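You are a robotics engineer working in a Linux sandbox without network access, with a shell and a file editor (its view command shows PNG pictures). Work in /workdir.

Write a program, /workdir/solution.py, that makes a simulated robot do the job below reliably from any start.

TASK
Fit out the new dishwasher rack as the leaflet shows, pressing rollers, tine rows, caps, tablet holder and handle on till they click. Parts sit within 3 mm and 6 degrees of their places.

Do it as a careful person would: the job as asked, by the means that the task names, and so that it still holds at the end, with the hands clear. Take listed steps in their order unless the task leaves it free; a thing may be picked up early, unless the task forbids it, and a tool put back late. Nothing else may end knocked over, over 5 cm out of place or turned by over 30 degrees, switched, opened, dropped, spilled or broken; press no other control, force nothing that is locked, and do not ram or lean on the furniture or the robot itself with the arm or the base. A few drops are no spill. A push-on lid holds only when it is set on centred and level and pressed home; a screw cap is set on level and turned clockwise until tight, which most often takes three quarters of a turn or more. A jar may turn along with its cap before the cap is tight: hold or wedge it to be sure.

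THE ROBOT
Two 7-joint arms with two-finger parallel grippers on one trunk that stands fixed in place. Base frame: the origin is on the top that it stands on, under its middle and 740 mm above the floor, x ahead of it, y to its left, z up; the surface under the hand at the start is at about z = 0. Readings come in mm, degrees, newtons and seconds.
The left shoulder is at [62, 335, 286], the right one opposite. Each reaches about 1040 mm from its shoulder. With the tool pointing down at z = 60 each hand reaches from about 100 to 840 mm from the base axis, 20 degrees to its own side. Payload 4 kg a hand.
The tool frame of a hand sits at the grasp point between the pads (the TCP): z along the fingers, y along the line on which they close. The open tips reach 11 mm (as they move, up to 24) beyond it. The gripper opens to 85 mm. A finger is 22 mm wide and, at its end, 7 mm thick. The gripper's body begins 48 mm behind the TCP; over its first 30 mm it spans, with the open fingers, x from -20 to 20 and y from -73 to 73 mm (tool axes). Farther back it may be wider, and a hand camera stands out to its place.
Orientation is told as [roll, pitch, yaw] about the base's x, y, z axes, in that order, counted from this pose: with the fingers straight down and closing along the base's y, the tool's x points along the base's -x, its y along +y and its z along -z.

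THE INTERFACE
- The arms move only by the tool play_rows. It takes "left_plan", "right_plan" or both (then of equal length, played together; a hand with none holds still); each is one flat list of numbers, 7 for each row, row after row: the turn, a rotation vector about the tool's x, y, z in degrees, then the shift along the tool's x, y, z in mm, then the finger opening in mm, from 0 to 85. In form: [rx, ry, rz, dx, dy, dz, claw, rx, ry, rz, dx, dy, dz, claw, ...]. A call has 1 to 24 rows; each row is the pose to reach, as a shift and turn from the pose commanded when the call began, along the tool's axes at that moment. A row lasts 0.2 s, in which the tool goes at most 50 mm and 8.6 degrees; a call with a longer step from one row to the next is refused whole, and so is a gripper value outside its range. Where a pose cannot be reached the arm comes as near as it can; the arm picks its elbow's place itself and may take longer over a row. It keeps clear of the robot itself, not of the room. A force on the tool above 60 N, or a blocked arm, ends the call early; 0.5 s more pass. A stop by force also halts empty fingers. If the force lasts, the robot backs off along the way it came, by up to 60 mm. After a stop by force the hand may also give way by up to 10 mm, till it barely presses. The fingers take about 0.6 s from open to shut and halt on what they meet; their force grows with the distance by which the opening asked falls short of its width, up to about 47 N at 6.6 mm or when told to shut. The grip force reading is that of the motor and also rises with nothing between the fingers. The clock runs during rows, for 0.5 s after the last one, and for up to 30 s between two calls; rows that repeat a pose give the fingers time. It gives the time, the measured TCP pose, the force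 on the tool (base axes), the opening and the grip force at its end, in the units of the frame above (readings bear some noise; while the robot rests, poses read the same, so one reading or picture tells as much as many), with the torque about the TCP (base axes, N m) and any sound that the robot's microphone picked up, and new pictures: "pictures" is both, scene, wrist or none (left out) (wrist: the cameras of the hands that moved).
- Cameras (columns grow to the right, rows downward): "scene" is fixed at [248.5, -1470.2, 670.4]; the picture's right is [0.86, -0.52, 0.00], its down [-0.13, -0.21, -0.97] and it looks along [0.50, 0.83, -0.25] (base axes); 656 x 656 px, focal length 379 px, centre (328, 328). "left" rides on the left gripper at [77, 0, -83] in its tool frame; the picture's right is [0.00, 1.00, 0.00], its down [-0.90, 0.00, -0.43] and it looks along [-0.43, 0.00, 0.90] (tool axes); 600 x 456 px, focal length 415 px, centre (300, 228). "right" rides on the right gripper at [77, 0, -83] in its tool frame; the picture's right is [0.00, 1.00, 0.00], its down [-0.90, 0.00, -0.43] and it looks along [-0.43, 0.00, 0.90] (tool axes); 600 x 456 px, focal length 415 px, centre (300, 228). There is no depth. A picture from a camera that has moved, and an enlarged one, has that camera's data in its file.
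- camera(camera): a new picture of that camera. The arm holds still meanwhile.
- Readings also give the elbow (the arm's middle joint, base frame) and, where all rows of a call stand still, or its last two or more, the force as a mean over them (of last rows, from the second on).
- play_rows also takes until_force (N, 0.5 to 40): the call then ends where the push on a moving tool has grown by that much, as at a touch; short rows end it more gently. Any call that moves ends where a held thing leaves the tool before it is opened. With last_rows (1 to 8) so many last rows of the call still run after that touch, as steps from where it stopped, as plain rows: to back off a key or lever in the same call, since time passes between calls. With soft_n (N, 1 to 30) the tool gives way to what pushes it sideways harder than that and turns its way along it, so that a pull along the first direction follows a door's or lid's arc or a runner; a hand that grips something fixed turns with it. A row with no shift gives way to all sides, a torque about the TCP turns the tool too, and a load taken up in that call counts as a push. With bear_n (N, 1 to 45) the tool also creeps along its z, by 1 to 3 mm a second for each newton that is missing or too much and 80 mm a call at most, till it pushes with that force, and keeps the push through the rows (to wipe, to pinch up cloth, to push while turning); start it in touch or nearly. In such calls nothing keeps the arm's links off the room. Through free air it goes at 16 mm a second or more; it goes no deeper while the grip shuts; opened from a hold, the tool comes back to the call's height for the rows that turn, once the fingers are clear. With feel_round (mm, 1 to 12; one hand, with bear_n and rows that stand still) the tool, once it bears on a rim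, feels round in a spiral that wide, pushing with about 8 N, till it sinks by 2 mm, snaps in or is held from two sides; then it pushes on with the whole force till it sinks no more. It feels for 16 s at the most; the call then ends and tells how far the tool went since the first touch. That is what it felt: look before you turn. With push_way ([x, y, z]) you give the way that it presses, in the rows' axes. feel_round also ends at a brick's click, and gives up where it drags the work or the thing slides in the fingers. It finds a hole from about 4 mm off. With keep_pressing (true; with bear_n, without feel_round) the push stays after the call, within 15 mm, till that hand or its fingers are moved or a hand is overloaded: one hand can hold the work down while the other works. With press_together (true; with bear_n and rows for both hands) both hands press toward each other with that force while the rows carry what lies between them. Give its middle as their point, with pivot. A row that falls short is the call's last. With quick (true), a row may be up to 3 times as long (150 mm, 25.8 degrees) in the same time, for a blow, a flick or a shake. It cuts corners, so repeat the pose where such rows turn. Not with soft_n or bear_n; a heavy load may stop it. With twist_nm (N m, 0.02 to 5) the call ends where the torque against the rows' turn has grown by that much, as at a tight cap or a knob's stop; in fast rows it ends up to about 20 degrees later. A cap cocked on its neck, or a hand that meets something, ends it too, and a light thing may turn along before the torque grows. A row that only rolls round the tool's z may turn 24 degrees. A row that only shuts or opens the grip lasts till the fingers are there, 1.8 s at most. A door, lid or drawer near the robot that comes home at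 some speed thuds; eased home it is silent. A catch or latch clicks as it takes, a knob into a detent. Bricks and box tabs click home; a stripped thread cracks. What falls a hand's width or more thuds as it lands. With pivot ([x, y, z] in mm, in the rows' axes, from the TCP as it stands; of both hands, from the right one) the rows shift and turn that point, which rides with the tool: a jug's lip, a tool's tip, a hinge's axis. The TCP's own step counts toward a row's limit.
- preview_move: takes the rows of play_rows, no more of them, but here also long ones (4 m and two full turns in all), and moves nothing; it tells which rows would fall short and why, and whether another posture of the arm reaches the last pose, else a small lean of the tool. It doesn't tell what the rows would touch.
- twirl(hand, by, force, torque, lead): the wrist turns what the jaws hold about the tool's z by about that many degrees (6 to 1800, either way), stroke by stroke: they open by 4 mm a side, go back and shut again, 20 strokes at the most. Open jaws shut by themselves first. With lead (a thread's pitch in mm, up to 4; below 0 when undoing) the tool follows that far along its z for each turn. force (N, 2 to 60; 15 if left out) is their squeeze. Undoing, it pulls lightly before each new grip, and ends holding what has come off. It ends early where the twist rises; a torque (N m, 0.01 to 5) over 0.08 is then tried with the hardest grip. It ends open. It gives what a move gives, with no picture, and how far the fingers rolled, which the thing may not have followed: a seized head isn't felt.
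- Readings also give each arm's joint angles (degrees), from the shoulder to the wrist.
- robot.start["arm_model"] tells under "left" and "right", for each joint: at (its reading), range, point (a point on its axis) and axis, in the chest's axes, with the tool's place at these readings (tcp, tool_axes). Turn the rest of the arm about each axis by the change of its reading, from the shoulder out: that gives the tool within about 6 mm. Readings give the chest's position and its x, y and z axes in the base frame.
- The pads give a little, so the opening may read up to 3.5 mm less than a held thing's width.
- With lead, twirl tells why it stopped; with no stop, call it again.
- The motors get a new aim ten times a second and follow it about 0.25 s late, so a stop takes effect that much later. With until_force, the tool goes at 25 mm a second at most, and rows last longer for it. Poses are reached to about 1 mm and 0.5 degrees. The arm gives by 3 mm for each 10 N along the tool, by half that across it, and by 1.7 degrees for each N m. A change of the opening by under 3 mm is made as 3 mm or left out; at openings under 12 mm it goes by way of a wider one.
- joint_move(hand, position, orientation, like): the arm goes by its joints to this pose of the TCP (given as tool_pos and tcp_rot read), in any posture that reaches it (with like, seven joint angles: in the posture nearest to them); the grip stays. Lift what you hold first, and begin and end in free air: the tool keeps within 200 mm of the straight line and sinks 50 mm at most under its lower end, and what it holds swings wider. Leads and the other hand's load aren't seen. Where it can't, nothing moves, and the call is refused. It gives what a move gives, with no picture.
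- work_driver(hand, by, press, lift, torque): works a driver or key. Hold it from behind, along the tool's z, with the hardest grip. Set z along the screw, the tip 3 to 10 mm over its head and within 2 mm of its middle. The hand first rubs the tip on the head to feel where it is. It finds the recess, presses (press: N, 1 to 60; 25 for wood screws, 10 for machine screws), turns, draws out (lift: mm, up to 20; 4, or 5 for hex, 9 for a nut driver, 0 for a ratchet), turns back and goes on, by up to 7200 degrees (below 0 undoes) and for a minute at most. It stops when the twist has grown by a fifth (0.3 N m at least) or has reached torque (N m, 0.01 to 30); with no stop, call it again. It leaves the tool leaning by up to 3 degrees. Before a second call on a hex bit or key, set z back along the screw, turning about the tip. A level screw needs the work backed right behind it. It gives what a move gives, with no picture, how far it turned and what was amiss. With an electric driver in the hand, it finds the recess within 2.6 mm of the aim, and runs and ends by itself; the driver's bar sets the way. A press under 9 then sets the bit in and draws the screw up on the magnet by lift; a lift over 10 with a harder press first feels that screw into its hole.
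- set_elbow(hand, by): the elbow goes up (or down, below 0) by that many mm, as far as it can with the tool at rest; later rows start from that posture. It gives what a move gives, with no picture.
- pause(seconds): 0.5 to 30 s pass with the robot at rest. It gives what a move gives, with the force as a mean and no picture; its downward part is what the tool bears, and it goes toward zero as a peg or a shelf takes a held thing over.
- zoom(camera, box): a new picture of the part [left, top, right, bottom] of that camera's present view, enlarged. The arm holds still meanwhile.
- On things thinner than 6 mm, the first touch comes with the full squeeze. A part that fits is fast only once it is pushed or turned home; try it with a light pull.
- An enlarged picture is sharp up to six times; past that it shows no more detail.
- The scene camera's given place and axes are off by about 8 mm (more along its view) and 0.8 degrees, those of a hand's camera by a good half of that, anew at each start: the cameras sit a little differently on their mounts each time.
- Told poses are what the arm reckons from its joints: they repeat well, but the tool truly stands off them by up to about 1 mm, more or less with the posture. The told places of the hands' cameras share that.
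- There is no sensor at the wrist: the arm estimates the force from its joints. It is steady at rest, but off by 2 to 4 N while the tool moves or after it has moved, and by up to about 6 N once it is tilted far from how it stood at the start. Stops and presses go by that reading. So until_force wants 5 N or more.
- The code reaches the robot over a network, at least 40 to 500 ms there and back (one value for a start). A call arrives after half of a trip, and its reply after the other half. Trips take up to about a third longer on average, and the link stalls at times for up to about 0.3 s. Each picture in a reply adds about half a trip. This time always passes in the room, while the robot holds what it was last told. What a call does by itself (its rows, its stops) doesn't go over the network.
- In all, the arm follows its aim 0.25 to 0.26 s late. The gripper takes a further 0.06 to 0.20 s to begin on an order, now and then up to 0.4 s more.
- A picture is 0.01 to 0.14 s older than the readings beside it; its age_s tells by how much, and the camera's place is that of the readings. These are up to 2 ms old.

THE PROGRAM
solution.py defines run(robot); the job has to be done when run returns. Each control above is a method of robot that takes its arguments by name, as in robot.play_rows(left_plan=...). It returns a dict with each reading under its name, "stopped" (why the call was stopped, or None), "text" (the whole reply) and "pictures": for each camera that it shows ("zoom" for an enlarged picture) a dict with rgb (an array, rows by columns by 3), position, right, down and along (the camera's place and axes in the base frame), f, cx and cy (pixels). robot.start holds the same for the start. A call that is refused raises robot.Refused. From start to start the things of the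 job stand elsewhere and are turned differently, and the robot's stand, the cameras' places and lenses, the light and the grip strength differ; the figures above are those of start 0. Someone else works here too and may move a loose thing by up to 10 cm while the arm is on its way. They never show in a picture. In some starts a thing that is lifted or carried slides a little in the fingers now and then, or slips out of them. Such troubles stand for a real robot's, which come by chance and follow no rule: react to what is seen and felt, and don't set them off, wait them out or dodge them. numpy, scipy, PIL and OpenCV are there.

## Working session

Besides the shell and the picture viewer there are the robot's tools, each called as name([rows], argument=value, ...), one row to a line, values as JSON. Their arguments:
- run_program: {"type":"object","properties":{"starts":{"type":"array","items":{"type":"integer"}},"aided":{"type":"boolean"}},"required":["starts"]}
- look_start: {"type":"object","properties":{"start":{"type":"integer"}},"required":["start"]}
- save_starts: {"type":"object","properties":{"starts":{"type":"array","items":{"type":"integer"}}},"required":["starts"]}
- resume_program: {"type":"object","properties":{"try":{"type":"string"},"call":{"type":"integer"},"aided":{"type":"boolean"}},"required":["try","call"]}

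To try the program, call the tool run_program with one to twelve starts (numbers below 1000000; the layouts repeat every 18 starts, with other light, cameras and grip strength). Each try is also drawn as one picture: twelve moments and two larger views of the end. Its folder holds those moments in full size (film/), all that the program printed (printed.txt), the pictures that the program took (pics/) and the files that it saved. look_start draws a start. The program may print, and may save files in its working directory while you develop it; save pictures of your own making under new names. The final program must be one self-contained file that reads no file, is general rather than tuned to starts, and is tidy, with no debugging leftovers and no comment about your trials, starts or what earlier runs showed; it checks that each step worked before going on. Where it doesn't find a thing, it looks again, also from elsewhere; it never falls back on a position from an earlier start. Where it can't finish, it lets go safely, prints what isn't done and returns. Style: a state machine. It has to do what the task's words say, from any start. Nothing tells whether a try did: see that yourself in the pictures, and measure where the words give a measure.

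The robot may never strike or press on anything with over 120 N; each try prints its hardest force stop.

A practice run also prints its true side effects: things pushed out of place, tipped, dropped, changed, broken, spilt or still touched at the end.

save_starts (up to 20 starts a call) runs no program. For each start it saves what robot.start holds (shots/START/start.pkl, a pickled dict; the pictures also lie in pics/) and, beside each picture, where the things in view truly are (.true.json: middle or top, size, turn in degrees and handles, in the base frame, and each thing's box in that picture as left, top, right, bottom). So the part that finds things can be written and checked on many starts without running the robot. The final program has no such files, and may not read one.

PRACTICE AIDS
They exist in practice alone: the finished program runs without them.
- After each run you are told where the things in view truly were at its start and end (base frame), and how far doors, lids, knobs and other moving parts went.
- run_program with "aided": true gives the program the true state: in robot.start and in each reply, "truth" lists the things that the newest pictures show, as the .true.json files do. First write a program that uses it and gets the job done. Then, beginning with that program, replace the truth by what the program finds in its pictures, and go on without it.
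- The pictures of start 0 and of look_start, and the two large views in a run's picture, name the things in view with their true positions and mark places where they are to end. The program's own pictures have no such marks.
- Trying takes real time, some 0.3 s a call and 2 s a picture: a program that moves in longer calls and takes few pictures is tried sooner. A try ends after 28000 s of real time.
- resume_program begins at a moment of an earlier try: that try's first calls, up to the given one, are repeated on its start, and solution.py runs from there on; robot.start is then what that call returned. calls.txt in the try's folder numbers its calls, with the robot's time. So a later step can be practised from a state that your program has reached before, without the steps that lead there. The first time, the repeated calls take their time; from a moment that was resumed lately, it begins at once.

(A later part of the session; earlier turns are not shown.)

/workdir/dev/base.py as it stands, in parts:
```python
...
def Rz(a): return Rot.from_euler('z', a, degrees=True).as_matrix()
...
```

View /workdir/runs/008_start0/v0.png

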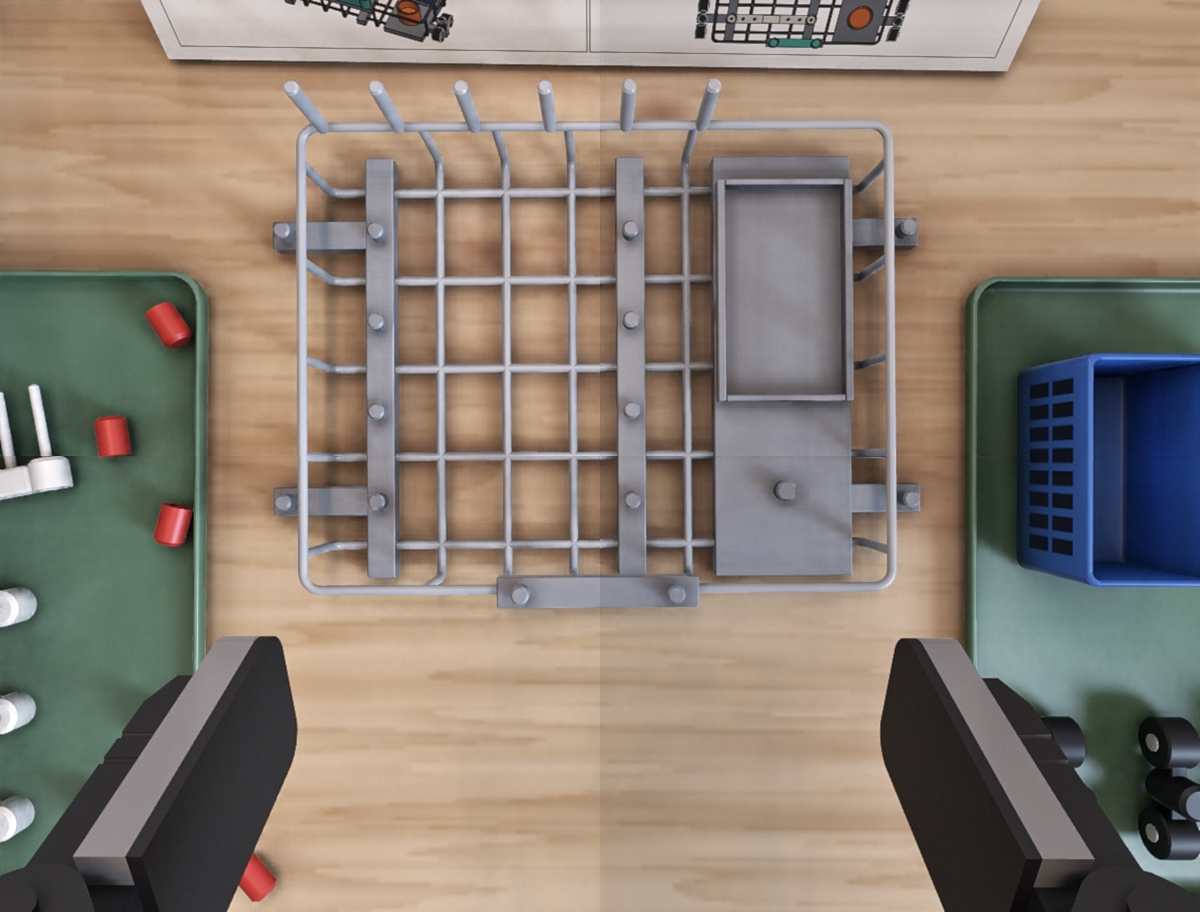

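View /workdir/runs/008_start0/v4.png

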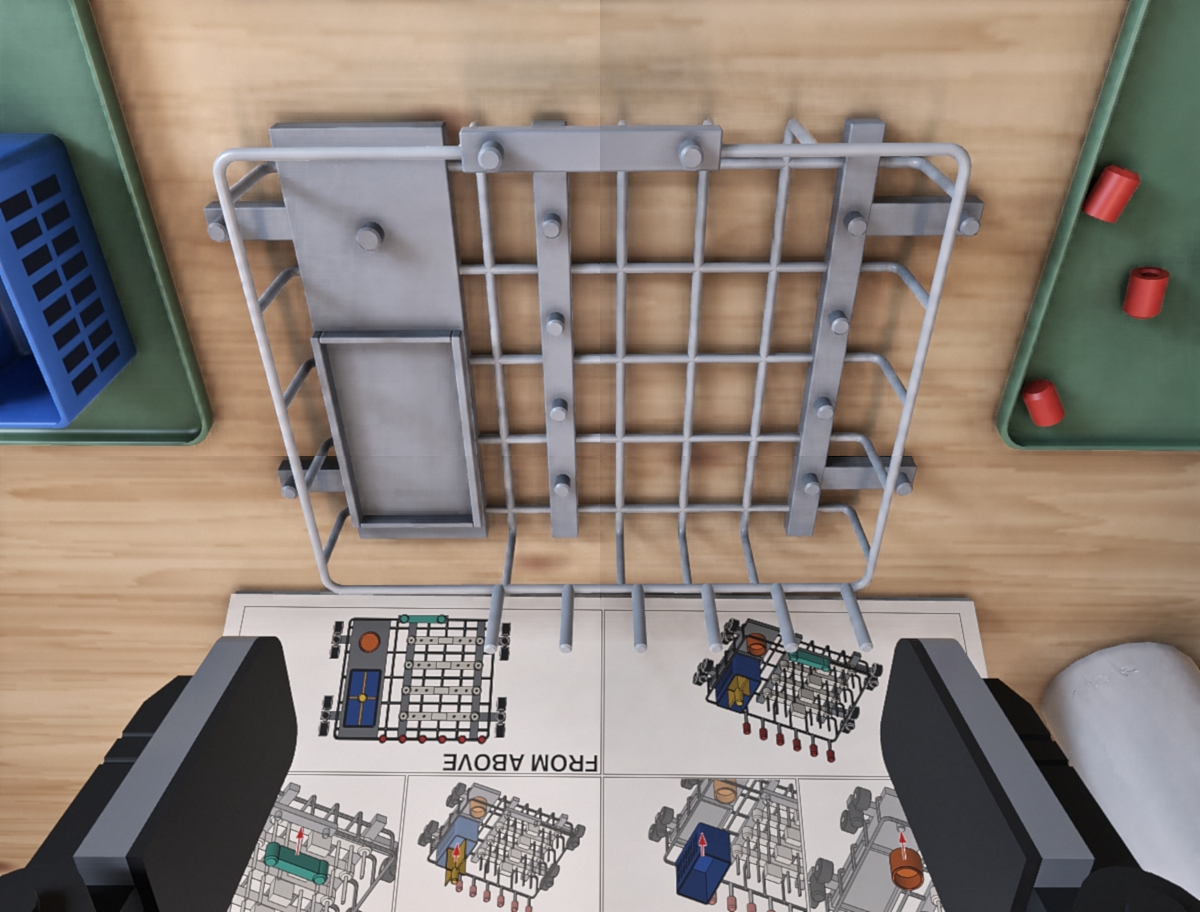

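View /workdir/runs/008_start0/v6.png

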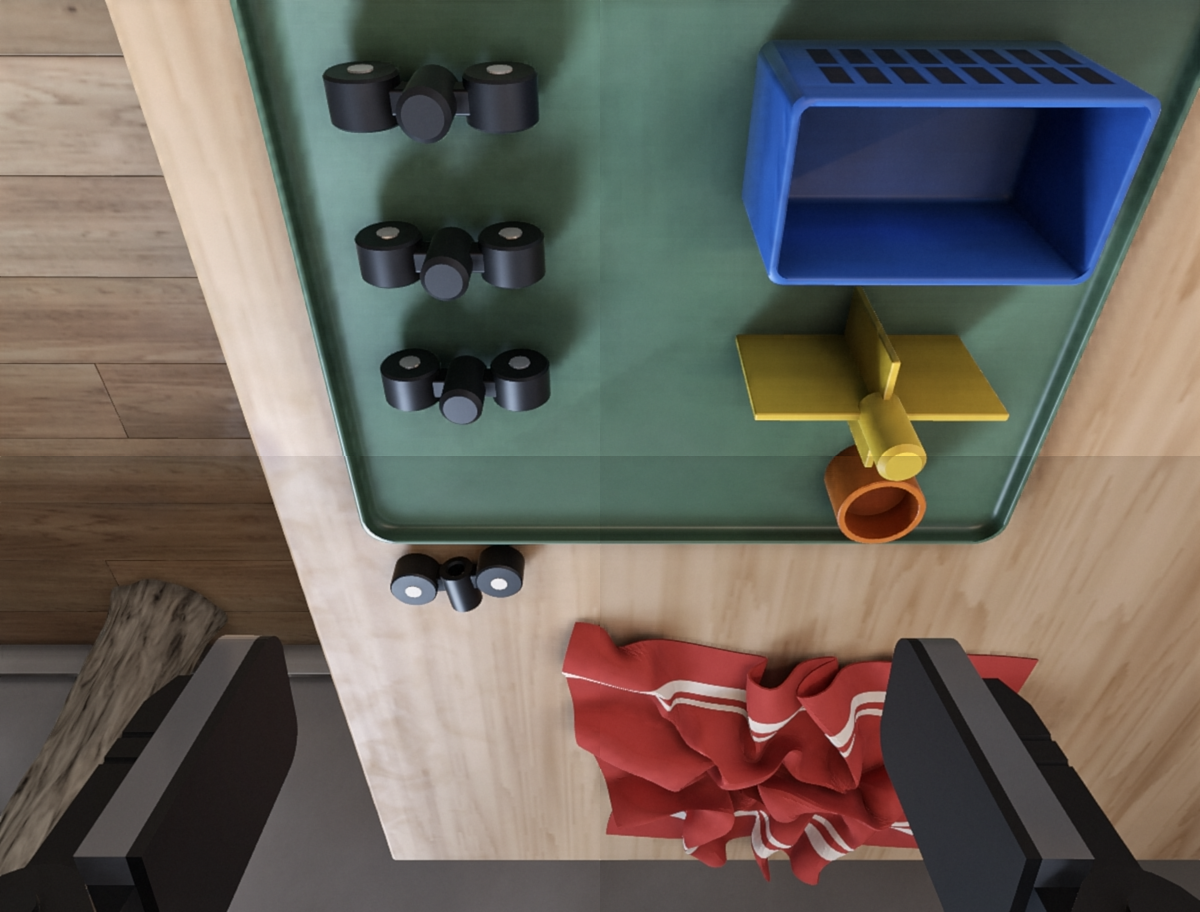

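View /workdir/runs/008_start0/v10.png

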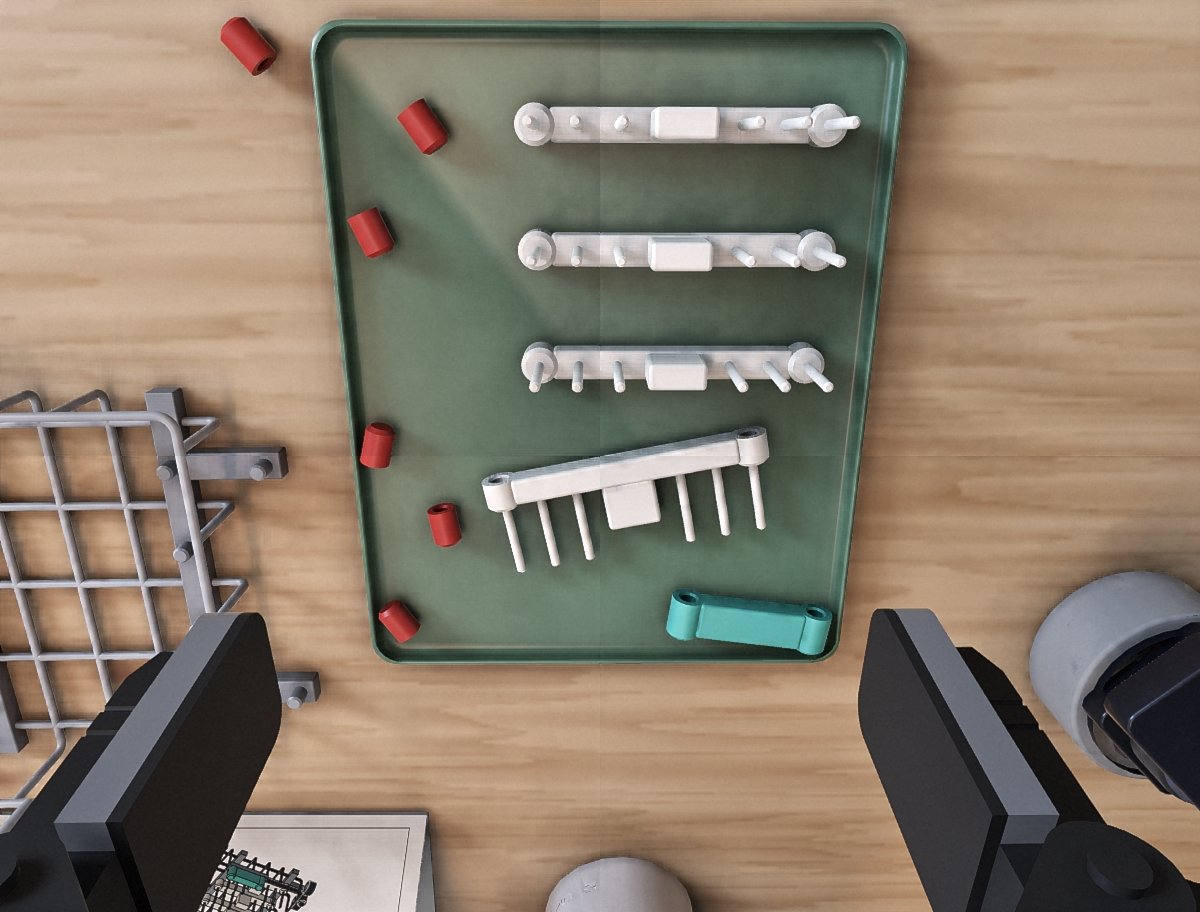

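```bash
cd /workdir && python3 -c "
import cv2,numpy as np
f=lambda n:cv2.imread(f'runs/008_start0/v{n}.png')[:640]
cv2.imwrite('/tmp/a.png',np.vstack([f(7),f(9)]));cv2.imwrite('/tmp/b.png',np.vstack([f(11),f(13)]))"
```

```text
(no output)
```

View /tmp/a.png

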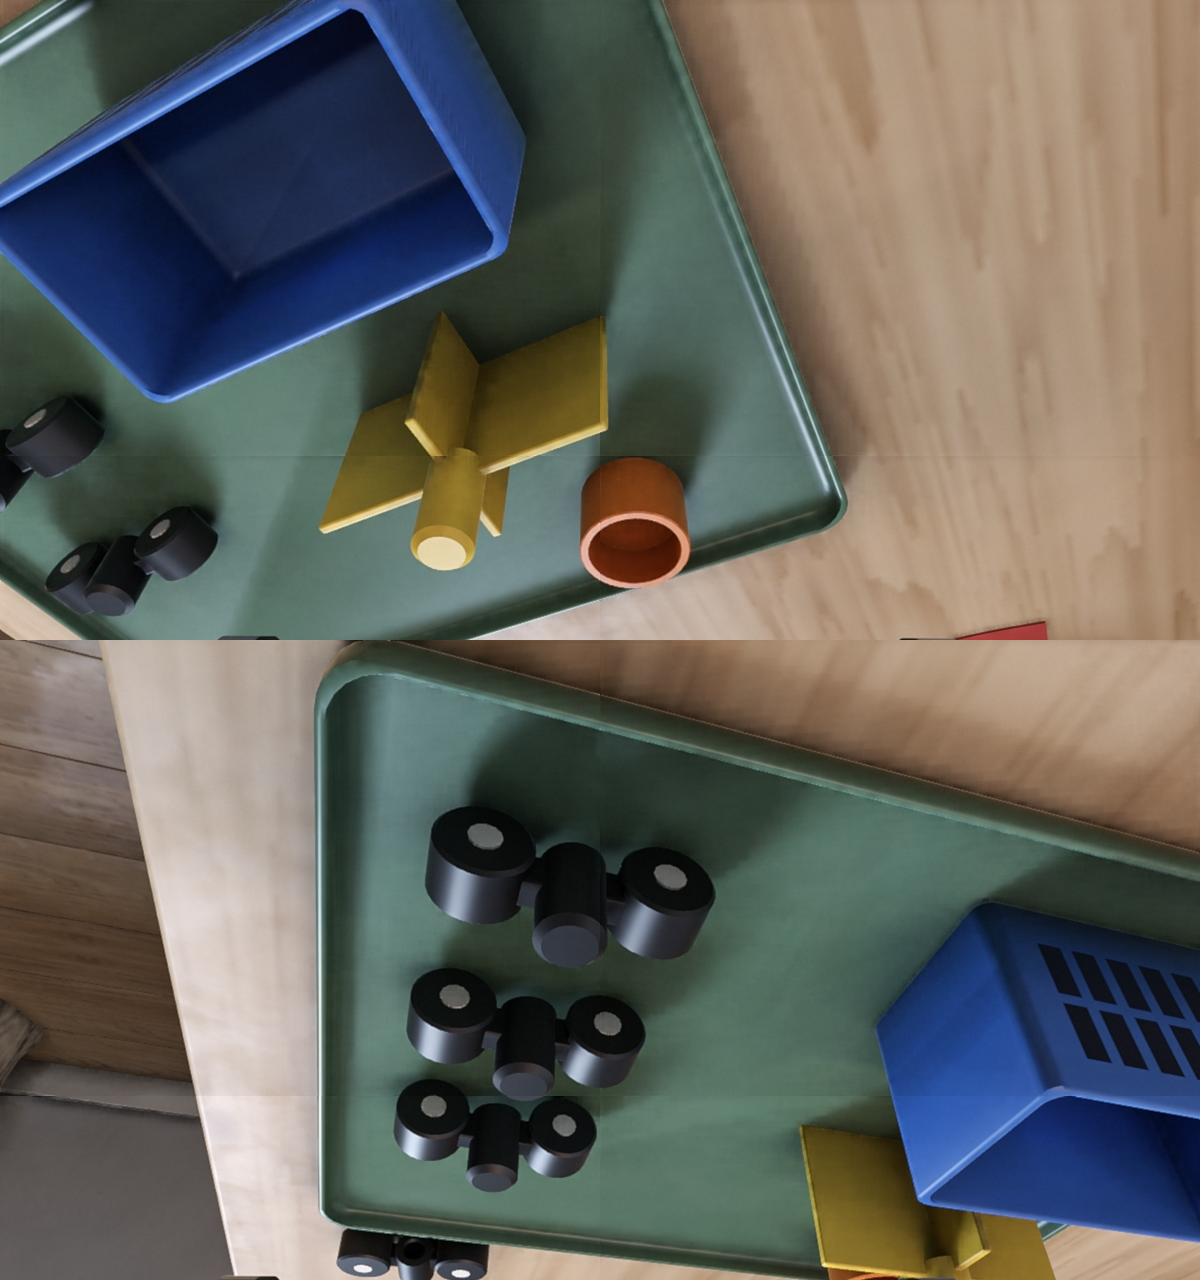

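View /tmp/b.png

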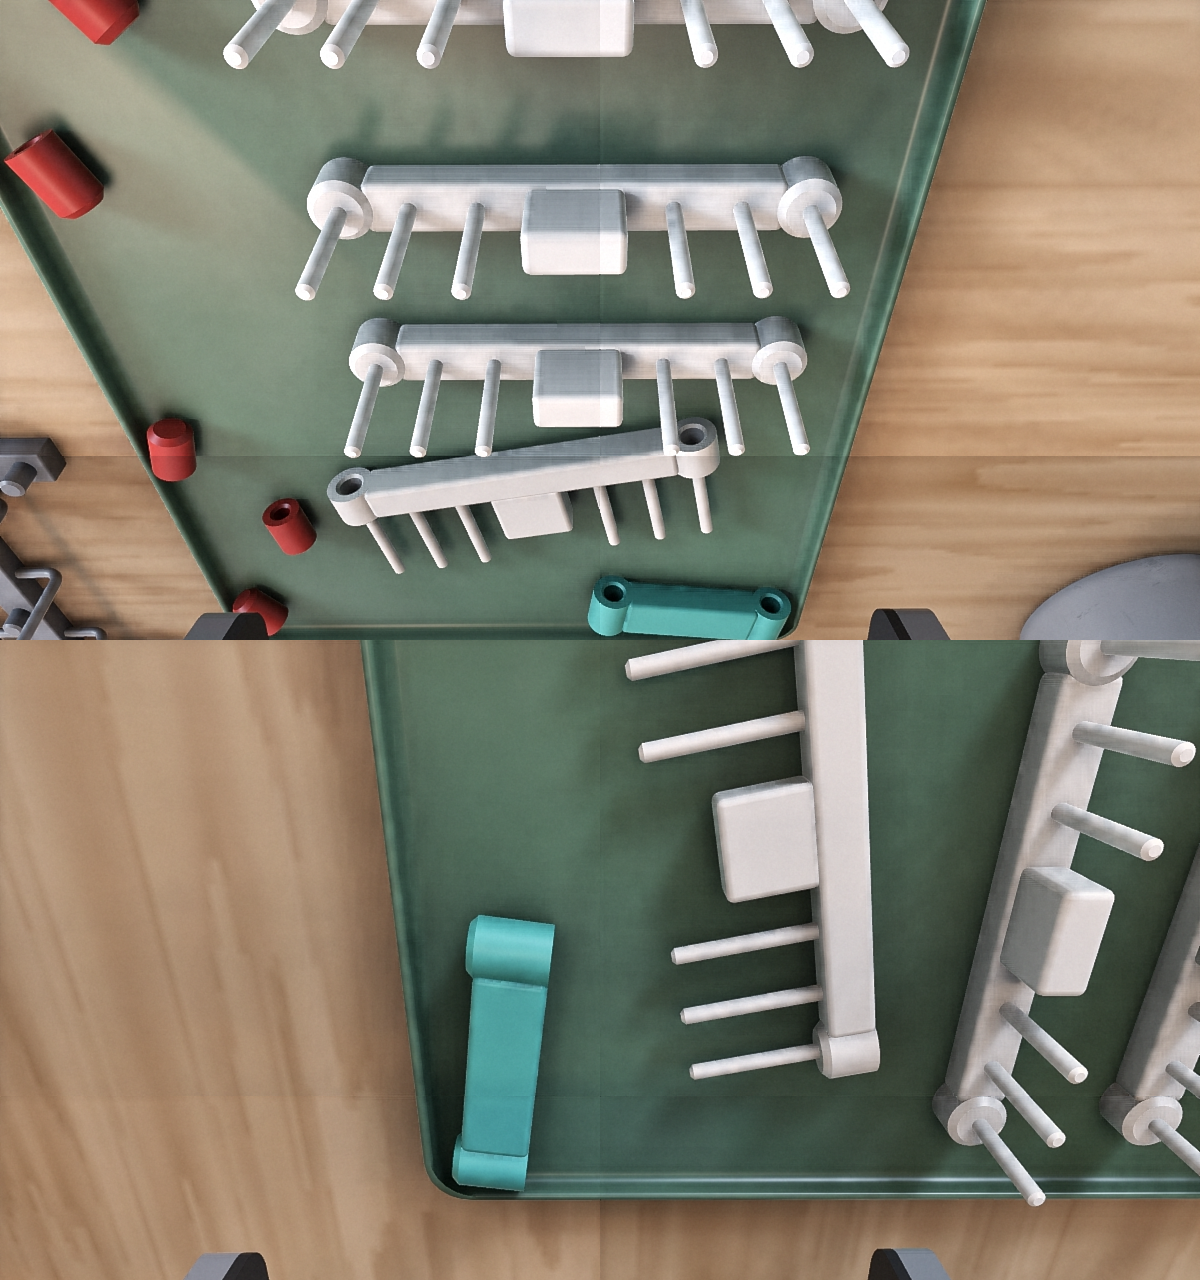

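```bash
cd /workdir && cat > dev/t2.py <<'EOF'
exec(open('/workdir/dev/base.py').read())
np.set_printoptions(precision=1,suppress=True,linewidth=150)
V={n:pickle.load(open(f'/workdir/runs/008_start0/v{n}.pkl','rb')) for n in range(15)}
def ray(p,uv):
    d=p['along']+p['right']*(uv[0]-p['cx'])/p['f']+p['down']*(uv[1]-p['cy'])/p['f']; return p['position'],d/np.linalg.norm(d)
def tri(obs):
    A=np.zeros((3,3));b=np.zeros(3)
    for n,uv in obs:
        o,d=ray(V[n],uv); M=np.eye(3)-np.outer(d,d); A+=M;b+=M@o
    return np.linalg.solve(A,b)
a=[(291,87),(376,86),(715,86),(282,231),(283,502),(908,229),(912,497),(375,231),(376,321),(377,501),(630,230),(633,500),(787,490),(520,596),(677,595),(498,608),(699,576),(718,180),(854,400),(716,575),(851,575),(713,157),(367,159),(393,159),(369,578),(274,222),(274,250),(918,218),(441,193),(506,281),(572,369),(688,456),(443,544)]
b=[(866,647),(792,648),(491,648),(905,488),(970,228),(288,491),(216,232),(811,484),(824,408),(856,226),(561,485),(551,227),(368,237),(691,155),(489,157),(721,127),(462,172),(480,528),(312,336),(443,126),(270,128),(486,537),(811,536),(787,536),(884,123),(914,482),(916,462),(281,485),(747,509),(688,438),(621,359),(491,269),(786,165)]
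for u,v in zip(a,b): print(u,Rz(-46)@(tri([(0,u),(4,v)])-[461,394,0]))
print({k:v for k,v in V[0].items() if k!='rgb'})
for n in V:
    p=V[n];tp,tR=p['tool']; print(n,tR.T@(p['position']-tp),np.round(tR.T@p['along'],4).tolist(),np.round(tR.T@p['right'],4).tolist())
import json
for s in range(18):
    print([json.load(open(f'/workdir/shots/{s}/pics/000_{c}.json'))['f'] for c in ('left','right','scene')],end=' ')
EOF
python3 dev/t2.py
```

```text
(291, 87) [-114.1   96.   103.7]
(376, 86) [-82.1  95.8 103.7]
(715, 86) [ 47.1  93.8 103. ]
(282, 231) [-142.5   58.8   40.6]
(283, 502) [-143.9  -64.9   40.5]
(908, 229) [143.5  54.   41.8]
(912, 497) [143.2 -68.5  40.4]
(375, 231) [-100.6   59.3   35.9]
(376, 321) [-101.1   17.7   35.2]
(377, 501) [-101.5  -65.5   37.7]
(630, 230) [17.2 57.5 35.8]
(633, 500) [ 15.8 -67.4  38.4]
(787, 490) [ 86.8 -64.3  37.1]
(520, 596) [ -32.7 -103.9   78.1]
(677, 595) [  31.5 -104.7   79.2]
(498, 608) [ -42.9 -110.2   69.5]
(699, 576) [ 41.7 -98.1  72. ]
(718, 180) [57.1 78.1 41.7]
(854, 400) [117.6 -23.2  38.3]
(716, 575) [  53.8 -103.5   32.6]
(851, 575) [ 116.  -104.4   34.7]
(713, 157) [56.6 92.1 31.8]
(367, 159) [-105.    93.7   33. ]
(393, 159) [-93.   93.5  32.9]
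(369, 578) [-107.4 -101.6   31.9]
(274, 222) [-153.    67.7   24.1]
(274, 250) [-151.1   53.5   27.4]
(918, 218) [155.2  64.1  23.4]
(441, 193) [-71.9  78.2  30.1]
(506, 281) [-41.7  36.4  29.3]
(572, 369) [-11.2  -5.8  30.2]
(688, 456) [ 41.9 -47.6  30.1]
(443, 544) [-73.4 -86.7  30. ]
{'position': array([494.2, 360.7, 420.5]), 'right': array([ 0.7,  0.7, -0. ]), 'down': array([ 0.7, -0.7, -0. ]), 'along': array([-0., -0., -1.]), 'f': 830.4, 'cx': 600.0, 'cy': 456.0, 'age_s': 0.047, 'tool': (array([518.9, 336.4, 312. ]), array([[-0.6,  0.7, -0.3],
       [ 0.6,  0.7,  0.3],
       [ 0.4, -0. , -0.9]])), 'hand': 'left'}
0 [ 78.   -0.4 -83. ] [-0.4299, 0.0004, 0.9029] [-0.0015, 1.0, -0.001]
1 [ 77.3  -0.4 -83.1] [-0.4293, -0.0015, 0.9031] [-0.0021, 1.0001, 0.0006]
2 [ 78.2  -0.2 -83.1] [-0.4314, -0.0012, 0.9022] [-0.0011, 1.0, 0.0008]
3 [ 77.8  -0.2 -83. ] [-0.4304, 0.0001, 0.9027] [-0.0013, 1.0, -0.0008]
4 [ 77.5  -0.4 -83. ] [-0.4302, -0.0013, 0.9028] [-0.0014, 1.0, 0.0008]
5 [ 77.5  -0.6 -83.5] [-0.4303, -0.0002, 0.9026] [-0.0013, 1.0, -0.0006]
6 [ 78.1  -0.4 -83. ] [-0.4307, -0.0003, 0.9025] [-0.0015, 1.0, -0.0004]
7 [ 78.   -0.7 -82.7] [-0.4304, -0.0013, 0.9027] [-0.0011, 1.0, 0.001]
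8 [ 77.8  -0.6 -82.9] [-0.4299, -0.0012, 0.9029] [-0.0017, 1.0, 0.0006]
9 [ 77.9  -0.1 -83.3] [-0.4299, -0.0011, 0.9029] [-0.0009, 1.0, 0.0009]
10 [ 76.7   1.  -82.9] [-0.4308, -0.0009, 0.9025] [-0.0022, 1.0, -0.0001]
11 [ 76.6   0.9 -83. ] [-0.4298, -0.001, 0.9029] [-0.0014, 1.0, 0.0005]
12 [ 76.8   0.9 -82.9] [-0.4311, -0.0012, 0.9023] [-0.0015, 1.0, 0.0006]
13 [ 76.8   0.9 -82.9] [-0.4311, -0.0017, 0.9023] [-0.0011, 1.0, 0.0013]
14 [ 76.2   0.8 -83. ] [-0.4302, -0.0003, 0.9028] [-0.001, 1.0, -0.0001]
[415.2, 415.2, 378.6] [415.2, 415.2, 389.4] [415.2, 415.2, 396.7] [415.2, 415.2, 450.1] [415.2, 415.2, 465.1] [415.2, 415.2, 441.1] [415.2, 415.2, 496.0] [415.2, 415.2, 459.4] [415.2, 415.2, 379.2] [415.2, 415.2, 380.9] [415.2, 415.2, 408.8] [415.2, 415.2, 506.7] [415.2, 415.2, 451.5] [415.2, 415.2, 901.2] [415.2, 415.2, 381.5] [415.2, 415.2, 364.9] [415.2, 415.2, 397.9] [415.2, 415.2, 453.0] 
```

```bash
cd /workdir && cat > dev/t3.py <<'EOF'
exec(open('/workdir/dev/t2.py').read().split("a=[(291")[0])
from scipy.optimize import least_squares
import itertools
sift=cv2.SIFT_create(6000,contrastThreshold=0.015)
def calib(ids):
    F={}
    for n in ids:
        g=cv2.cvtColor(V[n]['rgb'],cv2.COLOR_RGB2GRAY); m=np.full(g.shape,255,np.uint8); m[600:,:320]=0; m[600:,850:]=0; m[450:462]=0; m[:,594:606]=0
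        F[n]=sift.detectAndCompute(g,m)
    M=[]
    for a,b in itertools.combinations(ids,2):
        mm=cv2.BFMatcher().knnMatch(F[a][1],F[b][1],k=2)
        for x,y in mm:
            if x.distance<.7*y.distance: M.append((a,b,*F[a][0][x.queryIdx].pt,*F[b][0][x.trainIdx].pt))
    M=np.array(M); M[:,2:]+=.25
    idx={n:i for i,n in enumerate(ids)}
    ia=np.array([idx[int(a)] for a in M[:,0]]); ib=np.array([idx[int(a)] for a in M[:,1]])
    C=np.array([np.c_[V[n]['right'],V[n]['down'],V[n]['along']] for n in ids]); P=np.array([V[n]['position'] for n in ids])
    def cams(x):
        e=x[8:].reshape(-1,6)
        Rm=Rot.from_rotvec(x[3:6]/300+e[:,3:]/300).as_matrix()
        return C@Rm, P+(C@(x[:3]+e[:,:3])[:,:,None])[:,:,0]
    def res(x):
        R,p=cams(x)
        def rays(uv,i):
            q=(uv-[600,456])/(830.4*(1+x[6]/1000)); q=q*(1+x[7]/100*(q**2).sum(1))[:,None]
            return (R[i]@np.c_[q,np.ones(len(q))][:,:,None])[:,:,0]
        da=rays(M[:,2:4],ia); db=rays(M[:,4:6],ib); n=np.cross(da,db); n/=np.linalg.norm(n,axis=1)[:,None]
        return ((p[ia]-p[ib])*n).sum(1)
    x=np.zeros(8+6*len(ids))
    for sc in (5,2,.7,.3,.2):
        r=res(x); w=1/np.sqrt(1+(r/sc)**2)*(abs(r)<6*sc)
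        for k in range(3):
            r=res(x); w=1/np.sqrt(1+(r/sc)**2)*(abs(r)<6*sc)
            x=least_squares(lambda x:np.r_[res(x)*w/.3,x[:6]/4,x[6]/5,x[7]/2,x[8:]/.4],x).x
    r=res(x); print(len(M),(abs(r)<.6).sum(),np.median(abs(r)),x[:8]); print(x[8:].reshape(-1,6))
    R,p=cams(x)
    for i,n in enumerate(ids):
        V[n].update(position=p[i],right=R[i][:,0],down=R[i][:,1],along=R[i][:,2])
np.set_printoptions(precision=2)
calib(list(range(10))); calib(list(range(10,15)))
np.set_printoptions(precision=1)
exec("a=[(291"+open('/workdir/dev/t2.py').read().split("a=[(291")[1].split("print({k")[0])
pickle.dump(V,open('/tmp/V.pkl','wb'))
EOF
python3 dev/t3.py
```

```text
3860 2011 0.4659173456051391 [ 2.11 -1.25 -0.72  2.37  0.53 -1.51  6.37 -1.69]
[[-0.01  0.51  0.32  0.6  -0.16  0.06]
 [ 0.05 -0.16  0.05 -0.01  0.06  0.45]
 [-0.43  0.17  0.12 -0.15  0.5   0.02]
 [ 0.06 -0.68  0.04 -0.09 -0.18  0.19]
 [ 0.1  -0.08  0.14 -0.2   0.21 -0.18]
 [ 0.3  -0.08 -0.41 -0.34 -0.36 -0.63]
 [-0.21 -0.01  0.17  0.29 -0.16  0.54]
 [-0.05 -0.34 -0.09  0.22 -0.15 -0.1 ]
 [ 0.09  0.49 -0.14  0.17  0.27 -0.06]
 [ 0.13  0.17 -0.21 -0.46 -0.02 -0.3 ]]
487 77 33.18613009765951 [-0.49  0.32  1.77  1.81  5.39  1.32 -3.17  7.39]
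[[-0.01  0.17 -0.03 -0.06 -0.83  0.01]
 [-0.48  0.19  0.05  0.27  0.23  0.05]
 [ 0.32 -0.13  0.41 -0.64  0.27  0.77]
 [-0.36  0.25 -0.54  0.51 -0.05 -0.7 ]
 [ 0.53 -0.48  0.13 -0.06  0.44 -0.11]]
(291, 87) [-121.8  108.1   86.2]
(376, 86) [-87.8 108.   86.5]
(715, 86) [ 49.  106.3  86.8]
(282, 231) [-152.1   69.2   18.3]
(283, 502) [-152.1  -62.5   19.7]
(908, 229) [152.   65.9  20.4]
(912, 497) [152.9 -63.9  17.8]
(375, 231) [-107.6   70.2   13. ]
(376, 321) [-107.7   25.7   13. ]
(377, 501) [-107.4  -62.7   16.2]
(630, 230) [17.8 69.  13.3]
(633, 500) [ 17.  -63.7  15.9]
(787, 490) [ 92.7 -59.8  14.2]
(520, 596) [ -34.3 -102.9   59.6]
(677, 595) [  33.9 -103.2   60. ]
(498, 608) [ -45.  -109.6   50.2]
(699, 576) [ 44.6 -96.2  52.2]
(718, 180) [60.1 91.1 19.7]
(854, 400) [125.  -16.2  16.4]
(716, 575) [  57.9 -101.7    8.1]
(851, 575) [ 124.6 -102.2   10.2]
(713, 157) [ 59.6 106.4   8.6]
(367, 159) [-112.8  107.3    9.1]
(393, 159) [-99.9 107.1   9.1]
(369, 578) [-113.6 -101.     9.5]
(274, 222) [-163.6   79.1   -0.1]
(274, 250) [-161.3   63.8    3.7]
(918, 218) [164.8  77.2  -0.1]
(441, 193) [-77.2  90.7   6.5]
(506, 281) [-44.8  46.2   6.4]
(572, 369) [-12.    1.6   7.5]
(688, 456) [ 44.7 -42.4   6.9]
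(443, 544) [-77.6 -84.9   7.2]
```

```bash
cd /workdir && python3 -c "
import cv2,numpy as np,pickle
ims=[pickle.load(open(f'shots/{s}/start.pkl','rb'))['pictures'] for s in range(18)]
for c in ('left','right'):
  t=[cv2.resize(i[c]['rgb'][...,::-1],(300,228),interpolation=cv2.INTER_AREA) for i in ims]
  globals()[c]=np.vstack([np.hstack(t[i*6:i*6+6]) for i in range(3)])
cv2.imwrite('/tmp/a.png',np.vstack([left,right]))"
```

```text
(no output)
```

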